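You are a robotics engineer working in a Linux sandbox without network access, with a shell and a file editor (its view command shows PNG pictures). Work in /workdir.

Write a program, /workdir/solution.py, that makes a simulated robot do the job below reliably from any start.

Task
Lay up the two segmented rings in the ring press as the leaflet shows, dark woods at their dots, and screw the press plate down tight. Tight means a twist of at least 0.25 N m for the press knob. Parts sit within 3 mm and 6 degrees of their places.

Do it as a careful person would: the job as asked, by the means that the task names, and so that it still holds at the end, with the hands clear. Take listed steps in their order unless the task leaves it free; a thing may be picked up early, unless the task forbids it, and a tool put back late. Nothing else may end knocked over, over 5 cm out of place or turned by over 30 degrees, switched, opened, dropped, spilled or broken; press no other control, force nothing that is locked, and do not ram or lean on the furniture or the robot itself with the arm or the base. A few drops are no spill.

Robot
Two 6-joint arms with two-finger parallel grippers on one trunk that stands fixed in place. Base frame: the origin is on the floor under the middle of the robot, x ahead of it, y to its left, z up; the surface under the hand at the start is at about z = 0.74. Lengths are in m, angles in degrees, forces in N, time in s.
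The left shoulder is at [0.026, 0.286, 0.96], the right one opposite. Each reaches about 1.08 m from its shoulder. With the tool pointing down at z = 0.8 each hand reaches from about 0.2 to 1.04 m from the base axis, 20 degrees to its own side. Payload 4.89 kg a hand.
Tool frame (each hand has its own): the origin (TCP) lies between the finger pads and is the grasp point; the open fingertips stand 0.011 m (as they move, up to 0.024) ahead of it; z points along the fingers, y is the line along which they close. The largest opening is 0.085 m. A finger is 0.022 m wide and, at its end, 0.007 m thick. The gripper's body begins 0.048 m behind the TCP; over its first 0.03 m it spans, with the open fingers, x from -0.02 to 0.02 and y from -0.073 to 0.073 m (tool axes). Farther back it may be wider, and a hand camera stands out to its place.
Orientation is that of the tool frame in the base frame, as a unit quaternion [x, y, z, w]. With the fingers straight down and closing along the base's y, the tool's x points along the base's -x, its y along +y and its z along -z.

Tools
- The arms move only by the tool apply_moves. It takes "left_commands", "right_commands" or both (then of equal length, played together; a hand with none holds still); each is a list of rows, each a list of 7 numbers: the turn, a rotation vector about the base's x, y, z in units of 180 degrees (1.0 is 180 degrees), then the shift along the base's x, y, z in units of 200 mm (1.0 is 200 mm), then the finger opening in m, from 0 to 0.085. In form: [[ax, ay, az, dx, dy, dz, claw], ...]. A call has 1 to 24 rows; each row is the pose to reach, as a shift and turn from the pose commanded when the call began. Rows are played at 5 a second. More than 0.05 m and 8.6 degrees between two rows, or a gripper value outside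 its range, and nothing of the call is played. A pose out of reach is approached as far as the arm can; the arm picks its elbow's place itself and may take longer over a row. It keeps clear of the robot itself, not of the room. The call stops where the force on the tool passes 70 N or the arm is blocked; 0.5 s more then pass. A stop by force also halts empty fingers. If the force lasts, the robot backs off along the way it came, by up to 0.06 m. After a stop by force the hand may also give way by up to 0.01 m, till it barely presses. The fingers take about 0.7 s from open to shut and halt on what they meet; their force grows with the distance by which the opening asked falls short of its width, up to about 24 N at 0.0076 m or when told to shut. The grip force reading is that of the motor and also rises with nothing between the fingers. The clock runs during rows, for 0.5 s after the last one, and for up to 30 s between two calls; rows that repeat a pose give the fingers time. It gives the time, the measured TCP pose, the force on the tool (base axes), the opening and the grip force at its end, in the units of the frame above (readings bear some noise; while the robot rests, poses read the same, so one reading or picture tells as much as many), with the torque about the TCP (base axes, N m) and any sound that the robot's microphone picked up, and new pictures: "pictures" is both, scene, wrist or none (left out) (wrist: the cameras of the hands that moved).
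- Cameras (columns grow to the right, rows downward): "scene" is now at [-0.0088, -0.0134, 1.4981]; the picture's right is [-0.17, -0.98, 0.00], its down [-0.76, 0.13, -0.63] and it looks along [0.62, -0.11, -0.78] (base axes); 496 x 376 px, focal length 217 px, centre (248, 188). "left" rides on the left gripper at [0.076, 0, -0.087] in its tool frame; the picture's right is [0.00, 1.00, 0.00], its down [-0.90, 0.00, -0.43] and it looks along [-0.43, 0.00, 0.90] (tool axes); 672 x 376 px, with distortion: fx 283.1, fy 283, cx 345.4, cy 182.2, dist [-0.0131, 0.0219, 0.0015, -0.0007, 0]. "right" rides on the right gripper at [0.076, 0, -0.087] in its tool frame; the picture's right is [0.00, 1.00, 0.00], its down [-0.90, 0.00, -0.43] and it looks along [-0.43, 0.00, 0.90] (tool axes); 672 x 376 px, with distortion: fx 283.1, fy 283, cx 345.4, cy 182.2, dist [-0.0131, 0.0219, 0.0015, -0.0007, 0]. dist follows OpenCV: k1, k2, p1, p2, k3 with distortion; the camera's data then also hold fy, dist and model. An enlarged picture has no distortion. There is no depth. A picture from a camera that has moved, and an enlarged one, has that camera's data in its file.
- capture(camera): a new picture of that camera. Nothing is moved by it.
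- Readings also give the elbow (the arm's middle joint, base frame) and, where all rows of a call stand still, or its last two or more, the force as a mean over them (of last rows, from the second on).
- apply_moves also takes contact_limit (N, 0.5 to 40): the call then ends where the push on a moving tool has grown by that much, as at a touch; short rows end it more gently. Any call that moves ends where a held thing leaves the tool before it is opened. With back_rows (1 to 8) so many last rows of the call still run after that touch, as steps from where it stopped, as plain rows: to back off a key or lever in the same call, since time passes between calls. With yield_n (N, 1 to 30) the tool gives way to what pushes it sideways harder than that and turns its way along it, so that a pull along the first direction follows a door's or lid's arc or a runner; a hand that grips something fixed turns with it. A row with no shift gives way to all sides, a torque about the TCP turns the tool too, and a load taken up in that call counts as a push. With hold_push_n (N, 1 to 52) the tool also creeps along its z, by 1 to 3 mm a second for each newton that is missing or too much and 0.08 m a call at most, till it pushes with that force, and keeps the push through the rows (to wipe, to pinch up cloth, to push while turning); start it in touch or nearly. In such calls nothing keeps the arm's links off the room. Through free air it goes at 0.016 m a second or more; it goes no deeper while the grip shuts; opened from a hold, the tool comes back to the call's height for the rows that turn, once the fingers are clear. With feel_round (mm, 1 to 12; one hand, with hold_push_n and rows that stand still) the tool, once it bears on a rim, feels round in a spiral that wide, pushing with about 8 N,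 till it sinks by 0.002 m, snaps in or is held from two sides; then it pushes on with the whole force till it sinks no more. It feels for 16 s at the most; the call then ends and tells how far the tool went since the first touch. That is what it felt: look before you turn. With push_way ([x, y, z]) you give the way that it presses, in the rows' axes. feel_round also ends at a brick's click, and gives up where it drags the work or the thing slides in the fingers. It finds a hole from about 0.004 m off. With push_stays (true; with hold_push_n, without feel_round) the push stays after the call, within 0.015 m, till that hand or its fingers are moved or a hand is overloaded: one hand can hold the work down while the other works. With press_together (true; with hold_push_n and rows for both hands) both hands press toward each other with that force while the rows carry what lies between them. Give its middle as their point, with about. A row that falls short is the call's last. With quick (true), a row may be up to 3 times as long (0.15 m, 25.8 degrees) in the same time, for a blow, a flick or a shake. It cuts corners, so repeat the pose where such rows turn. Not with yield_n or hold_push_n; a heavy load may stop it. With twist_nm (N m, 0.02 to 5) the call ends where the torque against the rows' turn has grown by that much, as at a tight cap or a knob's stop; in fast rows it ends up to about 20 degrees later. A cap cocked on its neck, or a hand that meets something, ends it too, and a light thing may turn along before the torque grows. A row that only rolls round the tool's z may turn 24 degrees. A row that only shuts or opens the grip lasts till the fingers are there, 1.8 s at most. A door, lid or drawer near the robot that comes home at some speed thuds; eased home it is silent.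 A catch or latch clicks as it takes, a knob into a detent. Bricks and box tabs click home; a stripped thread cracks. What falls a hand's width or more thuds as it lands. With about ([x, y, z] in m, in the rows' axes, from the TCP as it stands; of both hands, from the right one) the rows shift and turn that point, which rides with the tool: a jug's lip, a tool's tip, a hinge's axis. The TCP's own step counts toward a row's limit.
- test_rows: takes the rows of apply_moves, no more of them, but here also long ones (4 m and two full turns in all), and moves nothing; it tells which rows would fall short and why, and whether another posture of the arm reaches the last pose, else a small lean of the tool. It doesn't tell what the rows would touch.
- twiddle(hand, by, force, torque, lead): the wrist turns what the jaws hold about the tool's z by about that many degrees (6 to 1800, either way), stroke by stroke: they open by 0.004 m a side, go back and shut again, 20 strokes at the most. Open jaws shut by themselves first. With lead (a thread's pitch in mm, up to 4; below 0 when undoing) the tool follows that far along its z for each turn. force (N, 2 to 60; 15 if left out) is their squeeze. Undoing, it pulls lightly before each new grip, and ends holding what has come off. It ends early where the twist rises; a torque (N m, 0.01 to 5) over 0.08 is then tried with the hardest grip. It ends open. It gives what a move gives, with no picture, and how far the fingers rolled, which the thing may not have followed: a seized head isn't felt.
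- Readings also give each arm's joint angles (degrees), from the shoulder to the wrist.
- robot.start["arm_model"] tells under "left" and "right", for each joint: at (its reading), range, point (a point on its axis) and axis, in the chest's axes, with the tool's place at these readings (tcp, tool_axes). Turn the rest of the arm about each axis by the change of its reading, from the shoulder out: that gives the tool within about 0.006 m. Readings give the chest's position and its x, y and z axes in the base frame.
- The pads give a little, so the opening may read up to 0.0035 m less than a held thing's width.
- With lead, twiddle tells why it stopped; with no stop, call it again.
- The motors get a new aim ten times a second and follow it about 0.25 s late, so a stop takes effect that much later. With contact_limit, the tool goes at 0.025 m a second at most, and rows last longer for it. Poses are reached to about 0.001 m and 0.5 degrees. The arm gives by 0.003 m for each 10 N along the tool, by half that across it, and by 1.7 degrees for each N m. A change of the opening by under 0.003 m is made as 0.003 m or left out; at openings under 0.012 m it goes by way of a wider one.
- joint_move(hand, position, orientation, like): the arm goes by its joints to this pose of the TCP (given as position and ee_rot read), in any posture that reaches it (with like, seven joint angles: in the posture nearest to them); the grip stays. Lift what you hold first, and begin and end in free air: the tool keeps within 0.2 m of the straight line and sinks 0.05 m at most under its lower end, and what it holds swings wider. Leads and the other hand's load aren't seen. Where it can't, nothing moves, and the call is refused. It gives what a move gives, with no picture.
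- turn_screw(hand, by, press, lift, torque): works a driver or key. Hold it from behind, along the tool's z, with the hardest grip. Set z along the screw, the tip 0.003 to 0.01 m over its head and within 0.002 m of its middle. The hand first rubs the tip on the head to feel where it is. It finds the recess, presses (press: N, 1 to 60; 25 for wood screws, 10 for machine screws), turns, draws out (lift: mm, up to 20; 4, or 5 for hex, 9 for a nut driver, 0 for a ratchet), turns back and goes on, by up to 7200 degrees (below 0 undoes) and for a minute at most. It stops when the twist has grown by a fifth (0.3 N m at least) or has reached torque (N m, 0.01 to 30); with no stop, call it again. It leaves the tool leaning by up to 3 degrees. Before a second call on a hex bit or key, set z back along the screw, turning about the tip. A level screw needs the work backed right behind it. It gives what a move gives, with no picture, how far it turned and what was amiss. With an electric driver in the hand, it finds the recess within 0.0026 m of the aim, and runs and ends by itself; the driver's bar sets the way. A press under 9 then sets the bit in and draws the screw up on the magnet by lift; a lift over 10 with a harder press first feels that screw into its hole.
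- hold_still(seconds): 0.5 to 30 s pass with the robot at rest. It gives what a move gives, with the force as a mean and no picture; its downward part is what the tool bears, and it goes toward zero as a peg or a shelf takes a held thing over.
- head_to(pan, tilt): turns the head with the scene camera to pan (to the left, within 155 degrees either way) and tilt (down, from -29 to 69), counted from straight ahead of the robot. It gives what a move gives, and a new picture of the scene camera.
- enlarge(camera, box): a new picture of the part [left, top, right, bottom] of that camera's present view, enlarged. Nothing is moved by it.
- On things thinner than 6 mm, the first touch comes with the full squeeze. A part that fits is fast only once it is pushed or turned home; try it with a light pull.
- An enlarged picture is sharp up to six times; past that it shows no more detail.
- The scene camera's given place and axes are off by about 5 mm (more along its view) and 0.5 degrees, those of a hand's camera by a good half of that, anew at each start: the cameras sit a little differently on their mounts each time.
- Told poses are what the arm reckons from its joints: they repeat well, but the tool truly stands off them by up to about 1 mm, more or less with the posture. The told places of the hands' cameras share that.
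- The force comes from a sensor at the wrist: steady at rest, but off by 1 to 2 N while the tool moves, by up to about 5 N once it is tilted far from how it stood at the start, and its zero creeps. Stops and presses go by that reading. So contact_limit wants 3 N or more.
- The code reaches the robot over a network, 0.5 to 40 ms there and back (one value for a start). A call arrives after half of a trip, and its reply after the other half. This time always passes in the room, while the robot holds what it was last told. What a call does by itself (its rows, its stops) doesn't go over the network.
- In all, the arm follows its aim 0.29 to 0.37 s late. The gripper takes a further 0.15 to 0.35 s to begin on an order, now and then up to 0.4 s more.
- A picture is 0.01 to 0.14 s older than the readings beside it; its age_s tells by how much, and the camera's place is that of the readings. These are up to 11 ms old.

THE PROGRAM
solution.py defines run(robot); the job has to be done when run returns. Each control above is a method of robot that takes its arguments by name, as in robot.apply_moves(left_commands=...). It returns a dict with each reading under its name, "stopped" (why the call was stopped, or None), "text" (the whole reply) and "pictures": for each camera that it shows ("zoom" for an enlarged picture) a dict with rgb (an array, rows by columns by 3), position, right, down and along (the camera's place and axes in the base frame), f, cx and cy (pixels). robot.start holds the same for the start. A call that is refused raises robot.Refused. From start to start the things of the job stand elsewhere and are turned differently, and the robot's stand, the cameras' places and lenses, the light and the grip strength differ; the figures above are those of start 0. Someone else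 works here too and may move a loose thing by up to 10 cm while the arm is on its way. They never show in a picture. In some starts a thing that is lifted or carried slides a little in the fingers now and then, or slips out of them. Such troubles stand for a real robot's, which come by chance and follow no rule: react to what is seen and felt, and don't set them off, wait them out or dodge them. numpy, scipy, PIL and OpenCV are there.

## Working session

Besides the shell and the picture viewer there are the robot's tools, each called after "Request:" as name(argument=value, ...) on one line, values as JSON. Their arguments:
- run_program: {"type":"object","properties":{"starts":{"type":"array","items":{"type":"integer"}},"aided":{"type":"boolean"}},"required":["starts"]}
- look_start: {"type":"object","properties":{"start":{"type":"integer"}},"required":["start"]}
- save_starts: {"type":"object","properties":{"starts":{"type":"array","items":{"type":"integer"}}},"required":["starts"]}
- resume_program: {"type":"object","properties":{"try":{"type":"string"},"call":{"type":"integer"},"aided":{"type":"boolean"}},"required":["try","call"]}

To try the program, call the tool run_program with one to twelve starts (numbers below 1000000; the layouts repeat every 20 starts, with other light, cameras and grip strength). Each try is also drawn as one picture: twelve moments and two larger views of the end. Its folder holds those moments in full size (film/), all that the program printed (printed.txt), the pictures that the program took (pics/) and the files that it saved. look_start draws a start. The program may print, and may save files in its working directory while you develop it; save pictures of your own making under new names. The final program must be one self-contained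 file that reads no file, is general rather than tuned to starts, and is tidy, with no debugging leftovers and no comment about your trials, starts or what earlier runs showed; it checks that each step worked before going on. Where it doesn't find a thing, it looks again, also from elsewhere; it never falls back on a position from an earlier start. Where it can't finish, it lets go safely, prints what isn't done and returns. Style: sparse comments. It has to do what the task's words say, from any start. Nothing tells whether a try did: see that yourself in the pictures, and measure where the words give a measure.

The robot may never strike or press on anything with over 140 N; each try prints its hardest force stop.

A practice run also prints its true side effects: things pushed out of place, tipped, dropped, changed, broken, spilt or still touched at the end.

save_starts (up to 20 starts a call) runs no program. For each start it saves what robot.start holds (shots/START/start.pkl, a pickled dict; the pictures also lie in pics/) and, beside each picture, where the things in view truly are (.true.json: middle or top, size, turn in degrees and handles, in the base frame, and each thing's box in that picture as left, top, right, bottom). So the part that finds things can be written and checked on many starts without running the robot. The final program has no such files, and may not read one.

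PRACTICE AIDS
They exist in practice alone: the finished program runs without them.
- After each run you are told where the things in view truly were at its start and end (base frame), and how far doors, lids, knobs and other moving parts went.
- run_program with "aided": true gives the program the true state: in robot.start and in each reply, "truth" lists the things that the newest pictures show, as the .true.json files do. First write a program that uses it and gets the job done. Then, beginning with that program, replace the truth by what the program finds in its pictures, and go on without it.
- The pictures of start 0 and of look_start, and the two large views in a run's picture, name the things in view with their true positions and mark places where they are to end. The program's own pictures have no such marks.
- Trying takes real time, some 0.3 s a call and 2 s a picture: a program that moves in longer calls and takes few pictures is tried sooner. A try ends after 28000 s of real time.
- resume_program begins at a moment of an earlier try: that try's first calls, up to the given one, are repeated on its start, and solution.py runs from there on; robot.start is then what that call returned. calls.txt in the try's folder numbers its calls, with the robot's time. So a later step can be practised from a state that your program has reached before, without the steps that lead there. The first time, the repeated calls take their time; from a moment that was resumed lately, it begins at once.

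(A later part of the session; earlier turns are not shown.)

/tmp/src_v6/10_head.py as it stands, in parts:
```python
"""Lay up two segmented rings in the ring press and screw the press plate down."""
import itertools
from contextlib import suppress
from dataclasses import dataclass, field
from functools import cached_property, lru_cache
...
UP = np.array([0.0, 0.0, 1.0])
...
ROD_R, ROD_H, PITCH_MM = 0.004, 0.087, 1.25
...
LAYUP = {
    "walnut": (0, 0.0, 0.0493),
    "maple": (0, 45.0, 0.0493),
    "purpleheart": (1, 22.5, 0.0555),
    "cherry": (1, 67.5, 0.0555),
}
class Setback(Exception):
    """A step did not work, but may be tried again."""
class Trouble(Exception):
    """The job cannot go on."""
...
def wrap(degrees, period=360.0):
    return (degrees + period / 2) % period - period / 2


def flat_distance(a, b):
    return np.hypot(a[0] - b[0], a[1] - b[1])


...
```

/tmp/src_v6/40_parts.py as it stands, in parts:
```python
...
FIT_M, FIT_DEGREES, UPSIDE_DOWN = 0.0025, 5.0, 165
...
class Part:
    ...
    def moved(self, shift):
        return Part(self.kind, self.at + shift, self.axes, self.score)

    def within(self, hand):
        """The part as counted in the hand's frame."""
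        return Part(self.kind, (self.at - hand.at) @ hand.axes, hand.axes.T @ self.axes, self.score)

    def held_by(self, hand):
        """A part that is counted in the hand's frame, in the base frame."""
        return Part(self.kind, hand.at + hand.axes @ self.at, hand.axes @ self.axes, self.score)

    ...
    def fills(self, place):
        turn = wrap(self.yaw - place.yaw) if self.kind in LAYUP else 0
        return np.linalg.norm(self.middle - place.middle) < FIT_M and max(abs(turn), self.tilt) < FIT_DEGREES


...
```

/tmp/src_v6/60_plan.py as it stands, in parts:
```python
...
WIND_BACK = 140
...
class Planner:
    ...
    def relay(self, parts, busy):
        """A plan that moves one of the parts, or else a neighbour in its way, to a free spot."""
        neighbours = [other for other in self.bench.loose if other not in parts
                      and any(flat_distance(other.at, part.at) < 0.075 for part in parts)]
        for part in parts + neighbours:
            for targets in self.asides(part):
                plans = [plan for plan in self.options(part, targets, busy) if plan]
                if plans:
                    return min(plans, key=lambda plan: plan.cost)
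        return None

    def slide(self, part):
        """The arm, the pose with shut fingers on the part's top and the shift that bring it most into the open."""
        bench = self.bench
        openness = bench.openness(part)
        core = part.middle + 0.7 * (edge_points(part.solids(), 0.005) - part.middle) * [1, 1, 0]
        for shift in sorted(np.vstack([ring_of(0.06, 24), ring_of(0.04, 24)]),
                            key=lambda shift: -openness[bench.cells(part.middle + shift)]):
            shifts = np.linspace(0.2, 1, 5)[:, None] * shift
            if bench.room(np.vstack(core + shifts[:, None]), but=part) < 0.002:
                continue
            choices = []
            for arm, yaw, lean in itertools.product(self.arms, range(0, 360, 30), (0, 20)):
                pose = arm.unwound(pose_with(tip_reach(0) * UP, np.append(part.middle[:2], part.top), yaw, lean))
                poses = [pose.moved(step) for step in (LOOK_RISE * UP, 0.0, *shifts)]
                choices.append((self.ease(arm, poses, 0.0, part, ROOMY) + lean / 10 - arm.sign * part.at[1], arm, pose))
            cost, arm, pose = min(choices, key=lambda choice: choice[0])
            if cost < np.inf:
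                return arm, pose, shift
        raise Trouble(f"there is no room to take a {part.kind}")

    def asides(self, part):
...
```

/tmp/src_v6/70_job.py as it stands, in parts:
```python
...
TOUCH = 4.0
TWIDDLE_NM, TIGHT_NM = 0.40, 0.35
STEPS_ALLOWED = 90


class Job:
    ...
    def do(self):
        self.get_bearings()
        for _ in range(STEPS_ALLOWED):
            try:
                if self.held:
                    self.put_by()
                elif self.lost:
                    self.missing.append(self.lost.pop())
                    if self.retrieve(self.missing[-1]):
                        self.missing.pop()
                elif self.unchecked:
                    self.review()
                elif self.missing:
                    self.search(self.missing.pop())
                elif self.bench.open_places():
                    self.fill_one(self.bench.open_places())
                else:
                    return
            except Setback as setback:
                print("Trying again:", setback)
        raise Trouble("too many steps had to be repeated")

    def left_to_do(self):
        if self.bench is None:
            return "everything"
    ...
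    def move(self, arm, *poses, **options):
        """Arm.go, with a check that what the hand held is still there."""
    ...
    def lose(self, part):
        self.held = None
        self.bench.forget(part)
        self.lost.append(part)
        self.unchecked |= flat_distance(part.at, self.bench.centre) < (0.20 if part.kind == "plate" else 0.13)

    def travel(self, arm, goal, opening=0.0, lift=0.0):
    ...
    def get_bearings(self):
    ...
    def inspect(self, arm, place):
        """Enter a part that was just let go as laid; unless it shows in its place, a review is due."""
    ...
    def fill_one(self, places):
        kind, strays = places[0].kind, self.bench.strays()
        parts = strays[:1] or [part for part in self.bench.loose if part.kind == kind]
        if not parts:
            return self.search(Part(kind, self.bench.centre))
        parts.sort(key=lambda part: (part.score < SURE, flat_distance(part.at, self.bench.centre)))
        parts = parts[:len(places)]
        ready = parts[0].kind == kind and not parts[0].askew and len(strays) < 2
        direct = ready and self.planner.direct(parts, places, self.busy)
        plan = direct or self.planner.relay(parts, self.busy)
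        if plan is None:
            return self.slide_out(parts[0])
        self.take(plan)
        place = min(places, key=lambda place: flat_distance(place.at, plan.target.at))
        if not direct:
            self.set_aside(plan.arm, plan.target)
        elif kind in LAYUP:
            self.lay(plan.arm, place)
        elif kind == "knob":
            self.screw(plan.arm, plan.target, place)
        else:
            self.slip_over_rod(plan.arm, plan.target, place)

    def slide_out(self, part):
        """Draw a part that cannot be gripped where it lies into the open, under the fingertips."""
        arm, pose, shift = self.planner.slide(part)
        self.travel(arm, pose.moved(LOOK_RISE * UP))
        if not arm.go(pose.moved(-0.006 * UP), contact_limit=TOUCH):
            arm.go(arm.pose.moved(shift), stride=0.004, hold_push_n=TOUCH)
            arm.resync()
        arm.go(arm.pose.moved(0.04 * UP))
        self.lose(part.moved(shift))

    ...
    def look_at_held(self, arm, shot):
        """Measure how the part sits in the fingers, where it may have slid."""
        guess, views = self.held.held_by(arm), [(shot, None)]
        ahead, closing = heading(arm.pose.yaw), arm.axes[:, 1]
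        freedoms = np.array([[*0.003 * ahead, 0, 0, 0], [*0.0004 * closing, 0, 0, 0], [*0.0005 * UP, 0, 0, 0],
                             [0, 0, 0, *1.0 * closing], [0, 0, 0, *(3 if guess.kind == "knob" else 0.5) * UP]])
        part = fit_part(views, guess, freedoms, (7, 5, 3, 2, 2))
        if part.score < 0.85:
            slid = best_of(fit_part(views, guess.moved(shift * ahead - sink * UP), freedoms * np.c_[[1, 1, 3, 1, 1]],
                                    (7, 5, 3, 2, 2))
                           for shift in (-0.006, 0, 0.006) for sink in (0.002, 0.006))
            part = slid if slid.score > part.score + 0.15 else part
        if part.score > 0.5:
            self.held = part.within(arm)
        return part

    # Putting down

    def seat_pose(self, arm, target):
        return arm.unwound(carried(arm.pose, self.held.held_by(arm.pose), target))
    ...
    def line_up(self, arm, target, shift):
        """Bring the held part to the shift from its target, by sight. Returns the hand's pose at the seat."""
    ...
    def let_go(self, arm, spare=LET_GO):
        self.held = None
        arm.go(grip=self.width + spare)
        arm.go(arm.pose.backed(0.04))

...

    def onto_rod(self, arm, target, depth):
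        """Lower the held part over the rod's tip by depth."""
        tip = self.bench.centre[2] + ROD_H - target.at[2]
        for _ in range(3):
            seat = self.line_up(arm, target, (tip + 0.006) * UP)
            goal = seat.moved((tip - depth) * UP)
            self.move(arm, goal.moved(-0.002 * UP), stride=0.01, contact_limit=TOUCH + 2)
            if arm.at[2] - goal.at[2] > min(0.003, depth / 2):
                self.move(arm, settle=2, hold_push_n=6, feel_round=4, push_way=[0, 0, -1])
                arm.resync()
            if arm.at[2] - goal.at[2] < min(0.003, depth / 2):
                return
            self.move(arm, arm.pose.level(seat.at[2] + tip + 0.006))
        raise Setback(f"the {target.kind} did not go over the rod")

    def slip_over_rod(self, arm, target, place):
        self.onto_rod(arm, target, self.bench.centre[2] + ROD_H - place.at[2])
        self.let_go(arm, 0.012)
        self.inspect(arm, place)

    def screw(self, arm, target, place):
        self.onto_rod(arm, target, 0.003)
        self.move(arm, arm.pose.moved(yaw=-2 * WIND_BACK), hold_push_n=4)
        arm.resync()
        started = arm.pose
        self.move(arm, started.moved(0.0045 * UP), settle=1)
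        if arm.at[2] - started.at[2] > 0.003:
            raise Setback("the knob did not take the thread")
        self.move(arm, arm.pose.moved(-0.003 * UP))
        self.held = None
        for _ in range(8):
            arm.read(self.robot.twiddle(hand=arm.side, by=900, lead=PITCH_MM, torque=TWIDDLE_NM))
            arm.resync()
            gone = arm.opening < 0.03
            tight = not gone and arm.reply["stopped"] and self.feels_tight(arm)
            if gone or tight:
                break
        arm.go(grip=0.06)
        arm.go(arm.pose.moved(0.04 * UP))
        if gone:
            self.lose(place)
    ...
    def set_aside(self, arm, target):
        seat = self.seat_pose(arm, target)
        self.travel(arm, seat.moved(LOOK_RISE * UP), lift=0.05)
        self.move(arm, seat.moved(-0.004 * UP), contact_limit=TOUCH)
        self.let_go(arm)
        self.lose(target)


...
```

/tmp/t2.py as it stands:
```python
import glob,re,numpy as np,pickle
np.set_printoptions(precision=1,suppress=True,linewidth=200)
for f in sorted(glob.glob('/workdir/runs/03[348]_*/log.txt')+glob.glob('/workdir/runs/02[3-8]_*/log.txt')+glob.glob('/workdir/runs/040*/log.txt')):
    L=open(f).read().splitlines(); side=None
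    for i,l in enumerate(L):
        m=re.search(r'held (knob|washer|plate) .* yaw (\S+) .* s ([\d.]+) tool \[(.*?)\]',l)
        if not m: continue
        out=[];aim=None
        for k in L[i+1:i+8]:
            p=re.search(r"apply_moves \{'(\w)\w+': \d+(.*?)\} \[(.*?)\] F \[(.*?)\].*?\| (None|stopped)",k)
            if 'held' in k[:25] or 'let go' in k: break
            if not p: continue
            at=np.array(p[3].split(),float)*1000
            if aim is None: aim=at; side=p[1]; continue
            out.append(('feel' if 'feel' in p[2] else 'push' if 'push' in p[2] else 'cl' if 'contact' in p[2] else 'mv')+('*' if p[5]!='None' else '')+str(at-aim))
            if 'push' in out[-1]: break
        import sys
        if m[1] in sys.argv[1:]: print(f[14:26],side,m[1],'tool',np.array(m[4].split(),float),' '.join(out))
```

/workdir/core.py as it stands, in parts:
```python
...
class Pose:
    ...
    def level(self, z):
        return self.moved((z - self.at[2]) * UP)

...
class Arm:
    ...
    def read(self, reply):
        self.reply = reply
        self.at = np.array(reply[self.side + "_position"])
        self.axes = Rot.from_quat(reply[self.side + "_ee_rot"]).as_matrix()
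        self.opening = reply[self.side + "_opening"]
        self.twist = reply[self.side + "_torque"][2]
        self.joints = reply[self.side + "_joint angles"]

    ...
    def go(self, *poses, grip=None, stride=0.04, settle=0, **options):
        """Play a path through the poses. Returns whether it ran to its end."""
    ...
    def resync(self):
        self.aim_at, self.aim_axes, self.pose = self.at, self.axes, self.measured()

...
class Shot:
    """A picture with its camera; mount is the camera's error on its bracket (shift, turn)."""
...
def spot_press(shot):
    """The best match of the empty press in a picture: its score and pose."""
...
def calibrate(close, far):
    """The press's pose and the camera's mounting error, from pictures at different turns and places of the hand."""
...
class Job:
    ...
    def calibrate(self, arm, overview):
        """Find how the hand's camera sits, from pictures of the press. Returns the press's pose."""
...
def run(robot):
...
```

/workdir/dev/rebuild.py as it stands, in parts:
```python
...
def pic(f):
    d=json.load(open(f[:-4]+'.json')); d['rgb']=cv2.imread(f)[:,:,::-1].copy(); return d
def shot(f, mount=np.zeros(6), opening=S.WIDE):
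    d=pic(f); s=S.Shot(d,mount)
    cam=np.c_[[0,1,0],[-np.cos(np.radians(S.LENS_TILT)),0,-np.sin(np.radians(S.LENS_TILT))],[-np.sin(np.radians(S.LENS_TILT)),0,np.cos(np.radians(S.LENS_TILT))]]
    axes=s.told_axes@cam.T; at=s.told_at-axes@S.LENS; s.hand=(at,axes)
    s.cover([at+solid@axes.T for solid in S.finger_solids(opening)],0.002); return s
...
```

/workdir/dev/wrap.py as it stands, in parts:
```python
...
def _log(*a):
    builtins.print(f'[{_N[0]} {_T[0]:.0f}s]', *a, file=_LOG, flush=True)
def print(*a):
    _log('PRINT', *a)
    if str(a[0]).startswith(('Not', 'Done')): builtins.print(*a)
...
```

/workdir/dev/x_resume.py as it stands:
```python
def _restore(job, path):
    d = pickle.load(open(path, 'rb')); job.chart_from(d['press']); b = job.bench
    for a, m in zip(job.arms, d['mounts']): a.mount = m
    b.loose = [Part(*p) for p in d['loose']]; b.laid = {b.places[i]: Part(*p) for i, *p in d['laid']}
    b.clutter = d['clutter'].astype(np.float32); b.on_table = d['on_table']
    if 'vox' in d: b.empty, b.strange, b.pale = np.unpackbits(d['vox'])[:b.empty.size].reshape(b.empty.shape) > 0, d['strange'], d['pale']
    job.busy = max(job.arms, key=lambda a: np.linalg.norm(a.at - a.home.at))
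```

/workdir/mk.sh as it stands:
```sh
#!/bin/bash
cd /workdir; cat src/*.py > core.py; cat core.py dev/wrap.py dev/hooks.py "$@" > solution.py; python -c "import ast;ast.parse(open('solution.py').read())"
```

```bash
cd /workdir; python - <<'E'
def sub(f, a, b):
    s = open(f).read(); assert s.count(a) == 1, (f, a, s.count(a)); open(f, 'w').write(s.replace(a, b))
def between(f, a, b, new):
    s = open(f).read(); i = s.index(a); j = s.index(b, i); open(f, 'w').write(s[:i] + new + s[j:])
f='src/70_job.py'
between(f, "    def onto_rod(", "        self.held = None\n        for _ in range(8):", '''    def onto_rod(self, arm, target, depth):
        """Lower the held part over the rod's tip by depth, or till it bears. Returns the hand's level at that depth."""
        tip = self.bench.centre[2] + ROD_H - target.at[2]
        goal = self.line_up(arm, target, (tip + OVER_ROD) * UP).moved((tip - depth) * UP)
        self.move(arm, goal.moved(-0.002 * UP), stride=0.01, contact_limit=TOUCH + 2)
        return goal.at[2]

    def feel_for_rod(self, arm):
        self.move(arm, settle=2, hold_push_n=6, feel_round=4, push_way=[0, 0, -1])
        arm.resync()

    def slip_over_rod(self, arm, target, place):
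        depth = self.bench.centre[2] + ROD_H - place.at[2]
        for _ in range(3):
            down = self.onto_rod(arm, target, depth)
            if arm.at[2] - down > 0.003:
                self.feel_for_rod(arm)
            if arm.at[2] - down < 0.003 or self.jammed(arm, down + depth + OVER_ROD):
                self.let_go(arm, 0.012)
                return self.inspect(arm, place)
        self.unchecked = True
        raise Setback(f"the {target.kind} did not go down the rod")

    def jammed(self, arm, z):
        """Draw the held part up till the hand is at the level z, unless it holds fast."""
        self.move(arm, arm.pose.level(z), settle=1, contact_limit=20)
        arm.resync()
        return arm.at[2] < z - 0.004

    def start_thread(self, arm, target):
        for attempt in range(3):
            self.onto_rod(arm, target, 0.003)
            if attempt:
                self.feel_for_rod(arm)
            self.move(arm, arm.pose.moved(yaw=-2 * WIND_BACK), hold_push_n=4)
            arm.resync()
            if self.on_thread(arm):
                return
        raise Setback("the knob did not take the thread")

    def on_thread(self, arm):
        """Whether the hand holds the knob on the rod and it withstands a light pull; if it gives, it is drawn off."""
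        if self.held.kind != "knob" or flat_distance(self.held.held_by(arm).at, self.bench.centre) > 0.01:
            return False
        for _ in range(2):
            before = arm.at[2]
            self.move(arm, arm.pose.moved(0.005 * UP), settle=1)
            if arm.at[2] - before < 0.0018:
                self.move(arm, arm.pose.moved(-0.0035 * UP))
                return True
        arm.resync()
        return False

    def tighten(self, arm):
        place = self.bench.places[-1]
''')
sub(f, """        if not direct:
            self.set_aside(plan.arm, plan.target)
""", """        if self.on_thread(plan.arm):
            self.tighten(plan.arm)
        elif not direct:
            self.set_aside(plan.arm, plan.target)
""")
sub(f, """            self.screw(plan.arm, plan.target, place)
""", """            self.start_thread(plan.arm, plan.target)
            self.tighten(plan.arm)
""")
sub(f, """TWIDDLE_NM, TIGHT_NM = 0.40, 0.35
STEPS_ALLOWED = 90
""", """OVER_ROD = 0.006
TWIDDLE_NM, TIGHT_NM = 0.40, 0.35
STEPS_ALLOWED, REPEATS_ALLOWED = 100, 10
""")
sub(f, """        self.get_bearings()
        for _ in range(STEPS_ALLOWED):""", """        self.get_bearings()
        setbacks = Counter()
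        for _ in range(STEPS_ALLOWED):""")
sub(f, """            except Setback as setback:
                print("Trying again:", setback)
""", """            except Setback as setback:
                setbacks[str(setback)] += 1
                if setbacks[str(setback)] > REPEATS_ALLOWED:
                    raise
                print("Trying again:", setback)
""")
sub(f, """        self.unchecked |= flat_distance(part.at, self.bench.centre) < (0.20 if part.kind == "plate" else 0.13)
""", """        covered = any(place.kind == "plate" for place in self.bench.laid)
        near = flat_distance(part.at, self.bench.centre) < (0.20 if part.kind == "plate" else 0.13)
        self.unchecked |= near and not covered
""")
sub(f, """        arm, pose, shift = self.planner.slide(part)
""", """        way = self.planner.slide(part)
        if way is None:
            self.lose(part)
            raise Setback(f"there is no room to take a {part.kind}")
        arm, pose, shift = way
""")
sub(f, """            self.held = part.within(arm)
        return part
""", """            self.held = part.within(arm)
        if part.kind not in LAYUP:
            # The pads centre a round part more truly than the camera sees it.
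            self.held.at[1] = 0.0
        return part
""")
sub('src/60_plan.py', """        raise Trouble(f"there is no room to take a {part.kind}")
""", """        return None
""")
sub('src/60_plan.py', "that bring it most into the open.\"\"\"", "that bring it most into the open, if any.\"\"\"")
sub('src/10_head.py', "import itertools\n", "import itertools\nfrom collections import Counter\n")
sub('src/40_parts.py', """        turn = wrap(self.yaw - place.yaw) if self.kind in LAYUP else 0
        return np.linalg.norm(self.middle - place.middle) < FIT_M and max(abs(turn), self.tilt) < FIT_DEGREES
""", """        square = max(abs(wrap(self.yaw - place.yaw)), self.tilt) < FIT_DEGREES
        return np.linalg.norm(self.middle - place.middle) < FIT_M and (square or self.kind not in LAYUP)
""")
E
awk 'length>120' src/*.py
cat > dev/x_697.py <<'E'

def _gb(job):
    _restore(job, '/workdir/dev/s697.pkl')
Job.get_bearings = _gb
STEPS_ALLOWED = 14
_n = {'line': 0, 'thread': 0, 'onto': 0}
_line_up = Job.line_up
def _lu(job, arm, target, shift):
    _n['line'] += 1
    miss = np.array(_MISS[min(_n['line'], len(_MISS)) - 1])
    seat = _line_up(job, arm, target, shift).moved(miss)
    if miss.any(): _log('INJECT miss', miss); job.move(arm, seat.moved(shift))
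    return seat
Job.line_up = _lu
def _slip(job, arm):
    _log('INJECT slip'); arm.go(grip=0.06); job.lose(job.held.held_by(arm)); arm.go(arm.pose.moved(0.05 * UP)); raise Setback('injected')
_onto = Job.onto_rod
def _or(job, arm, *a):
    r = _onto(job, arm, *a); _n['onto'] += 1
    if _n['onto'] in _SLIP_ONTO: _slip(job, arm)
    return r
Job.onto_rod = _or
_tighten = Job.tighten
def _ti(job, arm):
    _n['thread'] += 1
    if _n['thread'] in _SLIP_THREAD: _slip(job, arm)
    return _tighten(job, arm)
Job.tighten = _ti
_MISS = [(0, 0, 0), (0.0045, 0, 0), (0, 0.0035, 0), (0, 0, 0)]
_SLIP_ONTO = [1]; _SLIP_THREAD = [1]
E
./mk.sh dev/x_resume.py dev/x_697.py
cat > dev/lg.sh <<'E'
#!/bin/bash
sed -E "s/'(left|right)_commands'/c/; s/apply_moves//; s/\| None \| ?//; s/stopped in row ([0-9]+) \(\w+ hand\): (.{25})[^|]*\|/STOP \1 \2 |/; s/stopped in row.*//; s/'//g; s/ +/ /g" $1/log.txt | grep -vE "o 0.08[0-9]* *$|\] press|held before" | cut -c1-190
E
chmod +x dev/lg.sh
```

```text
        """The arm, the pose with shut fingers on the part's top and the shift that bring it most into the open, if any."""
```

Request:
resume_program(try="runs/039_start697", call=320)

```text
start 697: the program ran to its end; ended at 787 s after 80 calls; force stops 0; side effects: none; picture: runs/041_start697/film.png
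truly, at the start (base frame, m): walnut segment middle [0.447, -0.056, 0.75], turned -175.0 degrees; walnut segment middle [0.632, -0.232, 0.75], turned 2.0 degrees; walnut segment middle [0.645, 0.262, 0.75], turned 78.0 degrees; walnut segment middle [0.573, -0.222, 0.75], turned -168.0 degrees; maple segment middle [0.509, 0.2, 0.75], turned 3.0 degrees; maple segment middle [0.625, 0.331, 0.75], turned 177.0 degrees; maple segment middle [0.494, -0.269, 0.75], turned -131.0 degrees; maple segment middle [0.454, 0.372, 0.75], turned -177.0 degrees; purpleheart segment middle [0.618, 0.179, 0.75], turned -33.0 degrees; purpleheart segment middle [0.651, -0.158, 0.75], turned -3.0 degrees; purpleheart segment middle [0.513, -0.174, 0.75], turned -20.0 degrees; purpleheart segment middle [0.711, -0.292, 0.75], turned -10.0 degrees; cherry segment middle [0.488, 0.074, 0.75], turned 174.0 degrees; cherry segment middle [0.696, -0.136, 0.75], turned -6.0 degrees; cherry segment middle [0.786, 0.08, 0.75], turned 154.0 degrees; cherry segment middle [0.736, 0.33, 0.75], turned 33.0 degrees
truly, at the end (base frame, m): walnut segment middle [0.571, -0.005, 0.768], turned 180.0 degrees; walnut segment middle [0.62, -0.055, 0.768], turned -90.0 degrees; maple segment middle [0.586, -0.039, 0.768], turned -135.0 degrees; purpleheart segment middle [0.569, -0.027, 0.788], turned -157.0 degrees; purpleheart segment middle [0.67, 0.016, 0.788], turned 22.0 degrees; purpleheart segment middle [0.641, -0.057, 0.788], turned -68.0 degrees; cherry segment middle [0.569, 0.015, 0.788], turned 157.0 degrees; cherry segment middle [0.599, -0.057, 0.788], turned -113.0 degrees; cherry segment middle [0.67, -0.026, 0.788], turned -23.0 degrees; cherry segment middle [0.641, 0.046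, 0.788], turned 67.0 degrees; press plate middle [0.621, -0.005, 0.813], turned -109.0 degrees; nylon washer middle [0.62, -0.005, 0.832], turned 25.0 degrees; press knob middle [0.62, -0.005, 0.849], turned 41.0 degrees; walnut spacer middle [0.535, 0.425, 0.786], turned -90.0 degrees; walnut spacer middle [0.535, 0.475, 0.786], turned -90.0 degrees; walnut spacer middle [0.535, 0.375, 0.786], turned -90.0 degrees
Done: both rings are laid up and the press plate is screwed down tight.
```

```bash
cd /workdir; dev/lg.sh runs/041_start697 | head -90
```

```text
[0 0s] TAKE left knob [793.3 -4. 739.8] yaw -19.5 tilt 0.0 s 0.93 cost 0.0 lean 0 yaw -19 open 0.056 -> knob [620.7 -5.5 835.8] yaw 113.2 tilt 0.0 s 0.00
[1 497s] . {c: 2} [ 0.7929 -0.0039 0.8011] F [-0.4 -0.6 -0.2] T 0.0 o 0.0557 
[3 498s] . {c: 1} [ 0.7936 -0.0011 0.8019] F [-0.2 -0.5 -0.4] T 0.0 o 0.0557 
[4 500s] . {c: 1, contact_limit: 5.0} [ 0.7941 -0.0011 0.77 ] F [-0.1 -0.3 0. ] T 0.01 o 0.0557 
[5 502s] . {c: 1} [ 0.7943 -0.0016 0.7701] F [ 0.4 -0.5 2.8] T 0.02 o 0.0417 
[6 507s] . {c: 20} [ 0.6308 -0.0051 0.89 ] F [ 0.2 -0.4 -0.9] T 0.0 o 0.0417 
[7 508s] . {c: 3} [ 0.6201 -0.0044 0.8812] F [-0.1 -0.4 -0.6] T 0.01 o 0.0417 
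[8 508s] held knob [622. -4. 850.6] yaw 112.9 tilt 0.6 s 0.98 tool [ 0.3 0. 30.6] 
[9 509s] . {c: 1} [ 0.6201 -0.0044 0.881 ] F [ 0. -0.6 -0.4] T 0.0 o 0.0417 
[10 511s] . {c: 2, contact_limit: 6.0} [ 0.6209 -0.0048 0.873 ] F [0. 0. 0.7] T 0.02 o 0.0417 | STOP 2 the force on the tool cha | 
[10 511s] INJECT slip
[11 512s] . {c: 1} [ 0.6209 -0.0047 0.873 ] F [-0.4 -0.2 0.2] T 0.01 o 0.0605 
[12 513s] . {c: 2} [ 0.621 -0.0052 0.9231] F [-0.1 -0.2 -0.9] T 0.0 o 0.0605 
[12 513s] PRINT Trying again: injected
[19 522s] RETRIEVED knob knob [620.6 -5. 843.3] yaw 52.4 tilt 0.0 s 0.85
[19 522s] retrieved knob True ; loose kno0.85
[19 522s] TAKE left knob [620.6 -5. 843.3] yaw 52.4 tilt 0.0 s 0.85 cost 0.0 lean 0 yaw 52 open 0.056 -> knob [620.7 -5.5 835.8] yaw 113.2 tilt 0.0 s 0.00
[20 525s] . {c: 1} [0.6656 0.1082 0.9614] F [-0.4 -0.1 0.9] T 0.0 o 0.0552 
[21 528s] . {c: 8} [ 0.6207 -0.0054 0.9047] F [-0.3 -0.2 -0.3] T 0.0 o 0.0552 
[23 528s] . {c: 1} [ 0.6217 -0.0052 0.9047] F [-0.3 -0.3 -0.2] T 0.0 o 0.0552 
[24 530s] . {c: 1, contact_limit: 5.0} [ 0.622 -0.0052 0.8728] F [-0.3 -0.5 0.2] T 0.01 o 0.0552 
[25 532s] . {c: 1} [ 0.6207 -0.0044 0.8733] F [-3.5 2.9 1.1] T 0.0 o 0.0417 
[26 534s] . {c: 2} [ 0.622 -0.0053 0.878 ] F [-0.4 -0.3 -0.2] T 0.0 o 0.0417 
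[27 534s] . {c: 2} [ 0.6215 -0.0053 0.8832] F [-0.3 -0.4 -0.7] T -0.01 o 0.0417 
[28 537s] . {c: 9} [ 0.6209 -0.0059 0.8802] F [-0.3 0. -0.4] T -0.01 o 0.0417 
[29 537s] held knob [622.4 -5.5 849.7] yaw 113.6 tilt 0.9 s 1.00 tool [ 0.2 0. 30.5] 
[30 538s] . {c: 1} [ 0.6206 -0.0047 0.8803] F [-0.4 -0.1 -0.3] T 0.0 o 0.0417 
[30 538s] INJECT miss [0.0045 0. 0. ]
[31 539s] . {c: 1} [ 0.626 -0.005 0.8809] F [-0.7 -0.5 -0.2] T 0.02 o 0.0417 
[32 540s] . {c: 2, contact_limit: 6.0} [ 0.6255 -0.0048 0.8754] F [ 0. -0.5 0.6] T 0.01 o 0.0417 | STOP 2 the force on the tool cha | 
[33 545s] . {c: 20, hold_push_n: 4} [ 0.6256 -0.0058 0.8753] F [-0.4 -1.1 2.4] T 0.01 o 0.0417 
[34 548s] . {c: 15, hold_push_n: 4} [ 0.6251 -0.0054 0.8753] F [-0.4 0.1 3.7] T -0.01 o 0.0417 
[35 550s] . {c: 2} [ 0.6258 -0.0052 0.879 ] F [-0.1 -0.5 -0.4] T 0.0 o 0.0417 
[36 550s] . {c: 2} [ 0.6255 -0.005 0.8841] F [-0.3 -0.2 -0.7] T 0.0 o 0.0417 
[37 555s] . {c: 20} [ 0.6228 -0.0051 0.8826] F [-0.4 -0.6 -0.2] T 0.0 o 0.0417 
[38 559s] . {c: 17} [ 0.6209 -0.0056 0.8813] F [-0.4 -0.4 -0.2] T 0.0 o 0.0417 
[39 559s] held knob [622.1 -4.7 850.7] yaw 112.9 tilt 0.2 s 0.93 tool [ 0. 0. 30.6] 
[40 560s] . {c: 1} [ 0.6209 -0.0056 0.8812] F [-0.5 -0.3 -0.2] T 0.01 o 0.0417 
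[40 560s] INJECT miss [0. 0.0035 0. ]
[41 561s] . {c: 1} [ 0.6204 -0.0013 0.881 ] F [-0.3 -0.8 -0.3] T 0.01 o 0.0417 
[42 562s] . {c: 2, contact_limit: 6.0} [ 0.6205 -0.002 0.875 ] F [ 0. -0.3 0.8] T 0.01 o 0.0417 | STOP 2 the force on the tool cha | 
[43 568s] . {c: 3, hold_push_n: 6, feel_round: 4, push_way: [0, 0, -1]} [ 0.6205 -0.0036 0.8744] F [-1.2 0.4 1.3] T -0.01 o 0.0412 | STOP 3 it sank and bears again, | the left tool went sinc
[44 572s] . {c: 20, hold_push_n: 4} [ 0.6211 -0.0046 0.8737] F [-0.1 -2.4 4.6] T 0.05 o 0.0412 
[45 576s] . {c: 15, hold_push_n: 4} [ 0.6201 -0.0042 0.8734] F [-2.7 -2.8 2.9] T 0.04 o 0.0412 
[46 577s] . {c: 2} [ 0.6202 -0.0042 0.8734] F [-0.3 -4.2 -7.2] T 0.02 o 0.0412 
[47 578s] . {c: 1} [ 0.6202 -0.0042 0.8734] F [-1.9 -3.4 1.1] T 0.02 o 0.0412 
[47 578s] INJECT slip
[48 579s] . {c: 1} [ 0.6211 -0.0032 0.8734] F [-0.1 -0.5 0.2] T 0.0 o 0.0599 
[49 580s] . {c: 2} [ 0.6208 -0.0041 0.922 ] F [-0.3 -0.1 -0.3] T 0.01 o 0.0599 
[49 580s] PRINT Trying again: injected
[57 591s] RETRIEVED knob knob [620.6 -5. 841.8] yaw -164.6 tilt 0.0 s 0.81
[57 591s] retrieved knob True ; loose kno0.81
[57 591s] TAKE left knob [620.6 -5. 841.8] yaw -164.6 tilt 0.0 s 0.81 cost 0.0 lean 0 yaw -165 open 0.056 -> knob [620.7 -5.5 835.8] yaw 113.2 tilt 0.0 s 0.00
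[58 595s] . {c: 1} [0.6661 0.1091 0.9626] F [-0.7 0.2 0.6] T 0.01 o 0.056 
[59 600s] . {c: 20} [0.6231 0.0005 0.9063] F [-0.1 -0.4 0.2] T 0.02 o 0.056 
[60 601s] . {c: 2} [ 0.6207 -0.0045 0.9033] F [-0.2 -0.2 0. ] T 0.0 o 0.056 
[62 602s] . {c: 1} [ 0.6208 -0.0034 0.9032] F [-0.2 -0.2 0. ] T 0.0 o 0.056 
[63 604s] . {c: 1, contact_limit: 5.0} [ 0.6206 -0.003 0.872 ] F [ 0. -0.3 0.7] T 0.02 o 0.056 
[64 605s] . {c: 1} [ 0.621 -0.0042 0.8722] F [ 0.1 -2.8 2.3] T -0.03 o 0.0417 
[65 606s] . {c: 2} [ 0.621 -0.0042 0.8722] F [ 3.1 -7.2 -9.5] T -0.01 o 0.0417 
[66 607s] . {c: 1} [ 0.621 -0.0042 0.8722] F [ 1.8 -6.7 -2.9] T 0.0 o 0.0417 
[67 675s] . twiddle {hand: left, by: 900, lead: 1.25, torque: 0.4} [ 0.6209 -0.0043 0.8703] F [-0.1 0. -0.4] T -0.01 o 0.0613 fingers rolled: 900.0 / strokes: 6
[68 743s] . twiddle {hand: left, by: 900, lead: 1.25, torque: 0.4} [ 0.6205 -0.0044 0.8686] F [-0.4 0. 0.3] T -0.01 o 0.0613 fingers rolled: 900.0 / strokes: 6
[69 769s] . twiddle {hand: left, by: 900, lead: 1.25, torque: 0.4} [ 0.6207 -0.0042 0.8686] F [0.2 0.2 0.1] T 0.0 o 0.0613 | the twist at the wrist rose to the torque asked for | fingers rol
[70 771s] . {c: 1} [ 0.6207 -0.0042 0.8687] F [-1.4 -0.6 1.3] T -0.14 o 0.0417 
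[71 772s] . {c: 3} [ 0.6207 -0.0042 0.8686] F [-0.2 -0.2 0.3] T 0.25 o 0.0417 
[72 773s] . {c: 3} [ 0.6207 -0.0042 0.8686] F [-2.4 -0.7 2. ] T 0.3 o 0.0417 
[73 775s] . {c: 3} [ 0.6207 -0.0042 0.8685] F [-0.5 -0.4 -0.2] T 0.42 o 0.0412 
[74 776s] . {c: 1} [ 0.6207 -0.0041 0.8685] F [-0.3 -0.1 0.3] T 0.0 o 0.0599 
[75 777s] . {c: 1} [ 0.6207 -0.0041 0.8685] F [-0.1 -0.2 0.1] T -0.01 o 0.0599 
[76 778s] . {c: 1} [ 0.6204 -0.0041 0.9087] F [-0.6 -0.3 -0.4] T 0.0 o 0.0599 
[77 779s] . {c: 1} [ 0.6205 -0.0041 0.9086] F [-0.7 -0.1 -0.1] T -0.01 o 0.0 
[78 782s] . {c: 13, contact_limit: 4.0} [ 0.621 -0.004 0.8874] F [-0.5 -0.1 0.9] T 0.0 o 0.0 | STOP 13 the force on the tool cha | 
[79 783s] . {c: 1} [ 0.6202 -0.0046 0.9089] F [ 0. -0.1 -0.7] T -0.02 o 0.0 
[79 783s] FELT TOP 863.1 expected 862.3
[80 787s] . {c: 15} [0.4195 0.4491 1.0996] F [-0.2 -0.7 -0.1] T -0.01 o 0.0 
[80 787s] PRINT Done: both rings are laid up and the press plate is screwed down tight.
[80 787s] END cpu 5.399884252
```

```bash
cd /workdir; python - <<'E'
s=open('src/60_plan.py').read()
a='''"""The arm, the pose with shut fingers on the part's top and the shift that bring it most into the open, if any."""'''
assert a in s
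open('src/60_plan.py','w').write(s.replace(a,'''"""An arm, its pose with shut fingers on the part's top and a shift that brings it into the open, or None."""'''))
E
awk 'length>120' src/*.py; python /tmp/t2.py plate | awk '{print}' | sed -E 's/.*tool/tool/' | cut -c1-60 | tr '\n' ';'; echo; python /tmp/t2.py washer | sed -E 's/.*tool/tool/' | cut -c1-60 | tr '\n' ';'; echo; grep -h "measure . \(plate\|washer\)" runs/03[348]*/log.txt runs/028*/log.txt | sed -E 's/.*measure //; s/ -?[0-9.]+ tilt/ t/; s/true-est.*//' | sort | tr '\n' ';'; echo; grep -h "held \(plate\|washer\|knob\)" runs/03[348]*/log.txt runs/028*/log.txt | sed -E 's/.*held (\w+).* s ([0-9.]+).*/\1 \2/' | sort | uniq -c | tr '\n' ';'
cat > /tmp/t3.py <<'E'
import sys; sys.path[:0]=['/workdir/dev']
from rebuild import *
from multiprocessing import Pool
def one(run):
    fs=[f for f in sorted(glob.glob(run+'/pics/*.png')) if '000_' not in f]; out=f'{run[-12:]} spot {S.spot_press(S.Shot(pic(run+"/pics/000_scene.png")))[0]:.2f}'
    for side in ('left','right'):
        own=[f for f in fs if side in f][:8]
        p,m,s=S.calibrate([shot(f) for f in own[4:]],[shot(f,opening=0.0) for f in own[:4]]); out+=f' | {s:.2f} {np.round(m*1000,1)} z {p[2]*1000:.1f}'
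    return out
cv2.setNumThreads(0)
print('\n'.join(Pool(2).map(one,sorted(glob.glob('/workdir/runs/03[569]_*')))))
E
python /tmp/t3.py
```

```text
tool [ 0.1 -0.9 37.1] cl[  0.3   0.  -53.2];tool [-0.2  0.4 37.3] cl*[  0.3  -0.3 -52.9];tool [-0.   0.1 37.6] cl*[  0.1   0.9 -52.9];tool [-0.2 -0.7 37.5] cl*[ -0.6  -0.7 -52.7];tool [ 0.2 -0.4 40.4] cl*[  0.8  -0.1 -52.5];tool [-0.5 -1.3 36.6] cl*[  0.6   0.1 -52.4];tool [-0.2 -1.2 37.4] cl[ -0.2   0.3 -52.5];tool [ 0.6  0.  37.6] cl[ -0.8  -0.2 -53. ];tool [-0.3 -0.8 37.6] cl*[ -0.7  -0.2 -53.3];tool [-0.2 -1.1 37.2] cl*[  0.4   0.  -52.8];tool [ 0.2  0.2 37.9] cl[  0.   -0.4 -52.9];tool [ 0.1 -0.5 40.2] cl*[ -0.5  -0.2 -53.1];tool [-0.1 -0.1 37.1] cl[  0.9  -0.4 -52.5];tool [ 1.2 -0.1 36.6] cl*[ -0.3   0.3 -52.4];tool [-0.5 -1.2 37.8] cl[  0.8   0.  -52.7];tool [-0.1 -1.1 37.3] cl*[  0.5   0.5 -53.3];
tool [ 0.6  0.7 25.6] cl*[ -0.2  -0.9 -22. ];tool [-0.1  0.1 25.1] cl*[  0.1   0.2 -23.4];tool [ 0.3 -0.4 24.8] cl*[  0.5   0.2 -23.1];tool [ 0.4  0.4 25.1] cl[  0.4  -0.3 -22.8];tool [ 0.6 -0.8 25.5] cl[  0.2   0.2 -23.9];tool [ 1.   0.6 27.6] cl[  0.4  -0.4 -23.2];tool [-0.  -0.4 25.7] cl*[  0.1   0.4 -23.3];tool [ 0.4  0.1 25.5] cl*[  0.5   0.  -22.5];tool [ 0.8 -0.2 25.5] cl[ -0.1   0.4 -23.6];tool [ 0.3  0.  25.6] cl[  0.2   0.1 -22.8];tool [ 2.  -0.2 28.4] cl[ -0.9   0.  -22.9];tool [ 0.5 -0.2 25.5] cl[ -0.4   0.1 -22.9];tool [ 0.8  0.2 25.9] cl[  0.8   0.3 -22.4];tool [ 1.6 -0.  29.1] cl[ -0.2   0.3 -24.3];tool [ 0.3  0.5 25.4] cl*[  0.2  -0.1 -23. ];tool [ 0.5  0.1 26. ] cl*[  0.1   0.  -22.1];tool [ 2.  -0.9 29.1] cl[ -0.4  -0.4 -22.6];tool [ 0.3  0.  25.9] cl[  0.8   0.1 -23.6];
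1 plate [-0.1  0.3  0. ] t 0.0 s 0.91 ;1 plate [-0.1 -0.1  0. ] t 0.0 s 0.87 ;1 plate [-0.3  0.2  0. ] t 0.0 s 0.89 ;1 plate [-0.4 -0.2  0. ] t 0.0 s 0.83  ;1 plate [0.  0.5 0. ] t 0.0 s 0.89 ;1 plate [0.1 0.3 0. ] t 0.0 s 0.76 ;1 plate [0.1 0.4 0. ] t 0.0 s 0.88 ;1 plate [0.2 0.  0. ] t 0.0 s 0.89 ;1 plate [0.2 0.1 0. ] t 0.0 s 0.91 ;1 plate [0.2 0.1 0. ] t 0.0 s 0.93 ;1 plate [0.2 0.2 0. ] t 0.0 s 0.84 ;1 plate [0.2 0.3 0. ] t 0.0 s 0.90 ;1 washer [ 0.1 -0.8  0. ] t 0.0 s 1.00 ;1 washer [ 0.2 -0.3  0. ] t 0.0 s 0.88 ;1 washer [ 0.3 -0.1  0. ] t 0.0 s 0.98 ;1 washer [-0.  -0.2  0. ] t 0.0 s 0.90 ;1 washer [-0.1  0.3  0. ] t 0.0 s 0.93 ;1 washer [-0.4  0.4  0. ] t 0.0 s 0.86  ;1 washer [-0.6 -0.5  0. ] t 0.0 s 1.00 ;1 washer [0.  0.1 0. ] t 0.0 s 0.88 ;1 washer [0.  0.3 0. ] t 0.0 s 0.88  ;1 washer [0.2 0.  0. ] t 0.0 s 0.83 ;1 washer [0.3 0.2 0. ] t 0.0 s 0.90 ;1 washer [0.3 0.4 0. ] t 0.0 s 0.95 ;1 washer [0.5 0.2 0. ] t 0.0 s 0.90 ;1 washer [0.7 0.3 0. ] t 0.0 s 0.90  ;3 plate [ 0.3 -0.3 -0.5] t 0.4 s 0.86  ;3 plate [-0.2 -0.2 -0.4] t 0.4 s 0.87  ;3 plate [-0.6  0.2 -0.8] t 0.3 s 0.78  ;3 washer [-0.1  0.   0.5] t 0.6 s 0.76  ;3 washer [-1.2 -0.1  0.7] t 0.8 s 0.77  ;
      1 knob 0.80;      1 knob 0.85;      1 knob 0.90;      4 knob 0.95;      1 knob 0.97;      6 knob 1.00;      1 plate 0.87;      1 plate 0.90;      1 plate 0.91;      1 plate 0.93;      4 plate 0.94;      1 plate 0.96;      2 plate 0.97;      1 plate 0.99;      1 washer 0.49;      1 washer 0.68;      1 washer 0.76;      1 washer 0.81;      1 washer 0.86;      4 washer 0.93;      3 washer 0.95;      2 washer 0.98;035_start300 spot 0.74 | 0.89 [ 0.5  0.4 -4.5 -3.5 -1.2 -0.8] z 757.3 | 0.90 [ 1.6  0.2  4.1  1.9 -4.9 -6.2] z 757.5
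035_start321 spot 0.75 | 0.91 [-0.3 -2.1 -2.3  3.2 -0.1 -1.2] z 757.1 | 0.87 [ 4.4  0.2  0.3  2.2 -2.5  0.5] z 758.3
035_start342 spot 0.76 | 0.89 [-0.8  0.4  0.3 -2.8 -0.4  3.1] z 757.3 | 0.89 [ 2.3  0.6 -1.   0.5 -5.7  5.2] z 758.5
035_start363 spot 0.74 | 0.89 [-0.7  4.4  1.4 -3.   0.9  1.6] z 757.5 | 0.90 [ 2.8 -2.8 -5.4 -3.9 -3.9  2.2] z 757.8
035_start384 spot 0.71 | 0.90 [-2.3  3.  -2.6 -4.1  1.9 -0.3] z 757.7 | 0.89 [ 1.6  0.3  3.4 -0.5 -4.2  3.4] z 757.1
035_start405 spot 0.77 | 0.88 [-2.7 -1.   4.   0.3  2.2 -2.3] z 757.3 | 0.90 [ 0.5  0.4 -1.5 -5.2 -2.8 -2.2] z 758.2
036_start426 spot 0.76 | 0.90 [-1.2  0.4  2.  -0.8  2.7 -0.7] z 757.6 | 0.89 [-2.4 -1.   3.8 -1.6 -2.2 -3.5] z 757.2
036_start447 spot 0.77 | 0.90 [-1.7 -0.  -2.6  1.1  0.7 -2.4] z 757.6 | 0.89 [ 0.9  0.4 -1.8  4.7 -3.9  2.9] z 757.3
036_start468 spot 0.76 | 0.89 [-3.5  0.6 -0.3 -3.2  4.8  8. ] z 756.7 | 0.89 [ 0.2 -1.1  2.7 -1.3 -3.7  1.9] z 757.5
036_start489 spot 0.76 | 0.88 [-3.9 -1.1  1.6 -2.1  2.1  1.4] z 756.8 | 0.89 [ 0.8 -1.9 -4.6 -0.1 -5.6 -1.7] z 757.7
036_start510 spot 0.76 | 0.89 [-0.8 -0.7 -3.9 -7.8  2.   3.5] z 757.0 | 0.89 [ 1.6  0.2 -3.7 -2.1 -0.3  1.9] z 756.7
036_start531 spot 0.76 | 0.87 [-2.   0.2 -0.5 -1.2  9.  -4. ] z 756.9 | 0.89 [ 2.2  1.   0.   7.4 -8.7 -4. ] z 758.4
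036_start552 spot 0.73 | 0.90 [-2.5  1.2 -3.1  4.5  5.8  5.9] z 757.6 | 0.90 [ 1.3  0.  -2.9  4.6 -8.6 -5. ] z 758.6
039_start613 spot 0.79 | 0.90 [ 1.6  0.8  2.  -2.8  2.7 -0.1] z 757.4 | 0.89 [ 1.7  0.8 -3.7  2.4 -4.6  4.2] z 758.0
039_start634 spot 0.74 | 0.89 [ 1.2 -1.3  4.6  4.3  4.   5.5] z 756.8 | 0.88 [-0.2  0.1  1.2  5.1 -0.4  0.2] z 757.2
039_start655 spot 0.74 | 0.89 [-0.9 -2.8 -1.4 -0.2  3.8  0.7] z 757.5 | 0.89 [-0.8 -0.3 -2.8  3.1 -6.3 -8. ] z 758.4
039_start676 spot 0.76 | 0.90 [-2.7  0.4  3.4  5.1  0.3  1.4] z 757.5 | 0.86 [ 0.8  2.4 -3.  -3.5 -4.8 -1.2] z 758.6
039_start697 spot 0.77 | 0.88 [-2.7 -0.8  0.8 -2.8  8.1 10.5] z 757.8 | 0.90 [ 1.2  0.4 -0.   3.4  0.9 -4.3] z 757.8
039_start718 spot 0.77 | 0.89 [-3.6 -2.5 -3.8  0.8 -0.4 -0.7] z 757.9 | 0.89 [ 0.9 -1.7 -3.  -1.2 -1.4 -5.8] z 758.2
039_start739 spot 0.75 | 0.88 [-0.7  0.9 -3.3 -2.5 10.2 -0.4] z 756.8 | 0.91 [-0.5 -0.1  1.7 -6.7 -1.7  1.5] z 757.7
039_start748 spot 0.77 | 0.90 [-2.   2.3 -2.6  0.   7.3 -0.8] z 757.6 | 0.90 [-3.  -0.7  3.3 -1.7 -5.2  1.4] z 758.5
```

```bash
cd /workdir; ./mk.sh && cp core.py solution.py; wc -l solution.py; python -c "import ast;ast.parse(open('solution.py').read())"; grep -n "^import\|^from" solution.py; grep -n "open(\|pickle\|log\b\|truth\|imwrite\|save" solution.py; ls src
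```

```text
1862 solution.py
2:import itertools
3:from collections import Counter
4:from contextlib import suppress
5:from dataclasses import dataclass, field
6:from functools import cached_property, lru_cache
8:import cv2
9:import numpy as np
10:from scipy import ndimage
11:from scipy.optimize import least_squares, linear_sum_assignment
12:from scipy.spatial import ConvexHull, distance
13:from scipy.spatial.transform import Rotation as Rot
366:        return np.log(self.rgb + DARK) @ TO_TONES.T
549:        shown = TO_TONES @ np.linalg.solve(TO_TONES, np.transpose(faces + grey)).clip(max=np.log(255 + DARK))
10_head.py
20_arm.py
30_shot.py
40_parts.py
50_bench.py
60_plan.py
70_job.py
```

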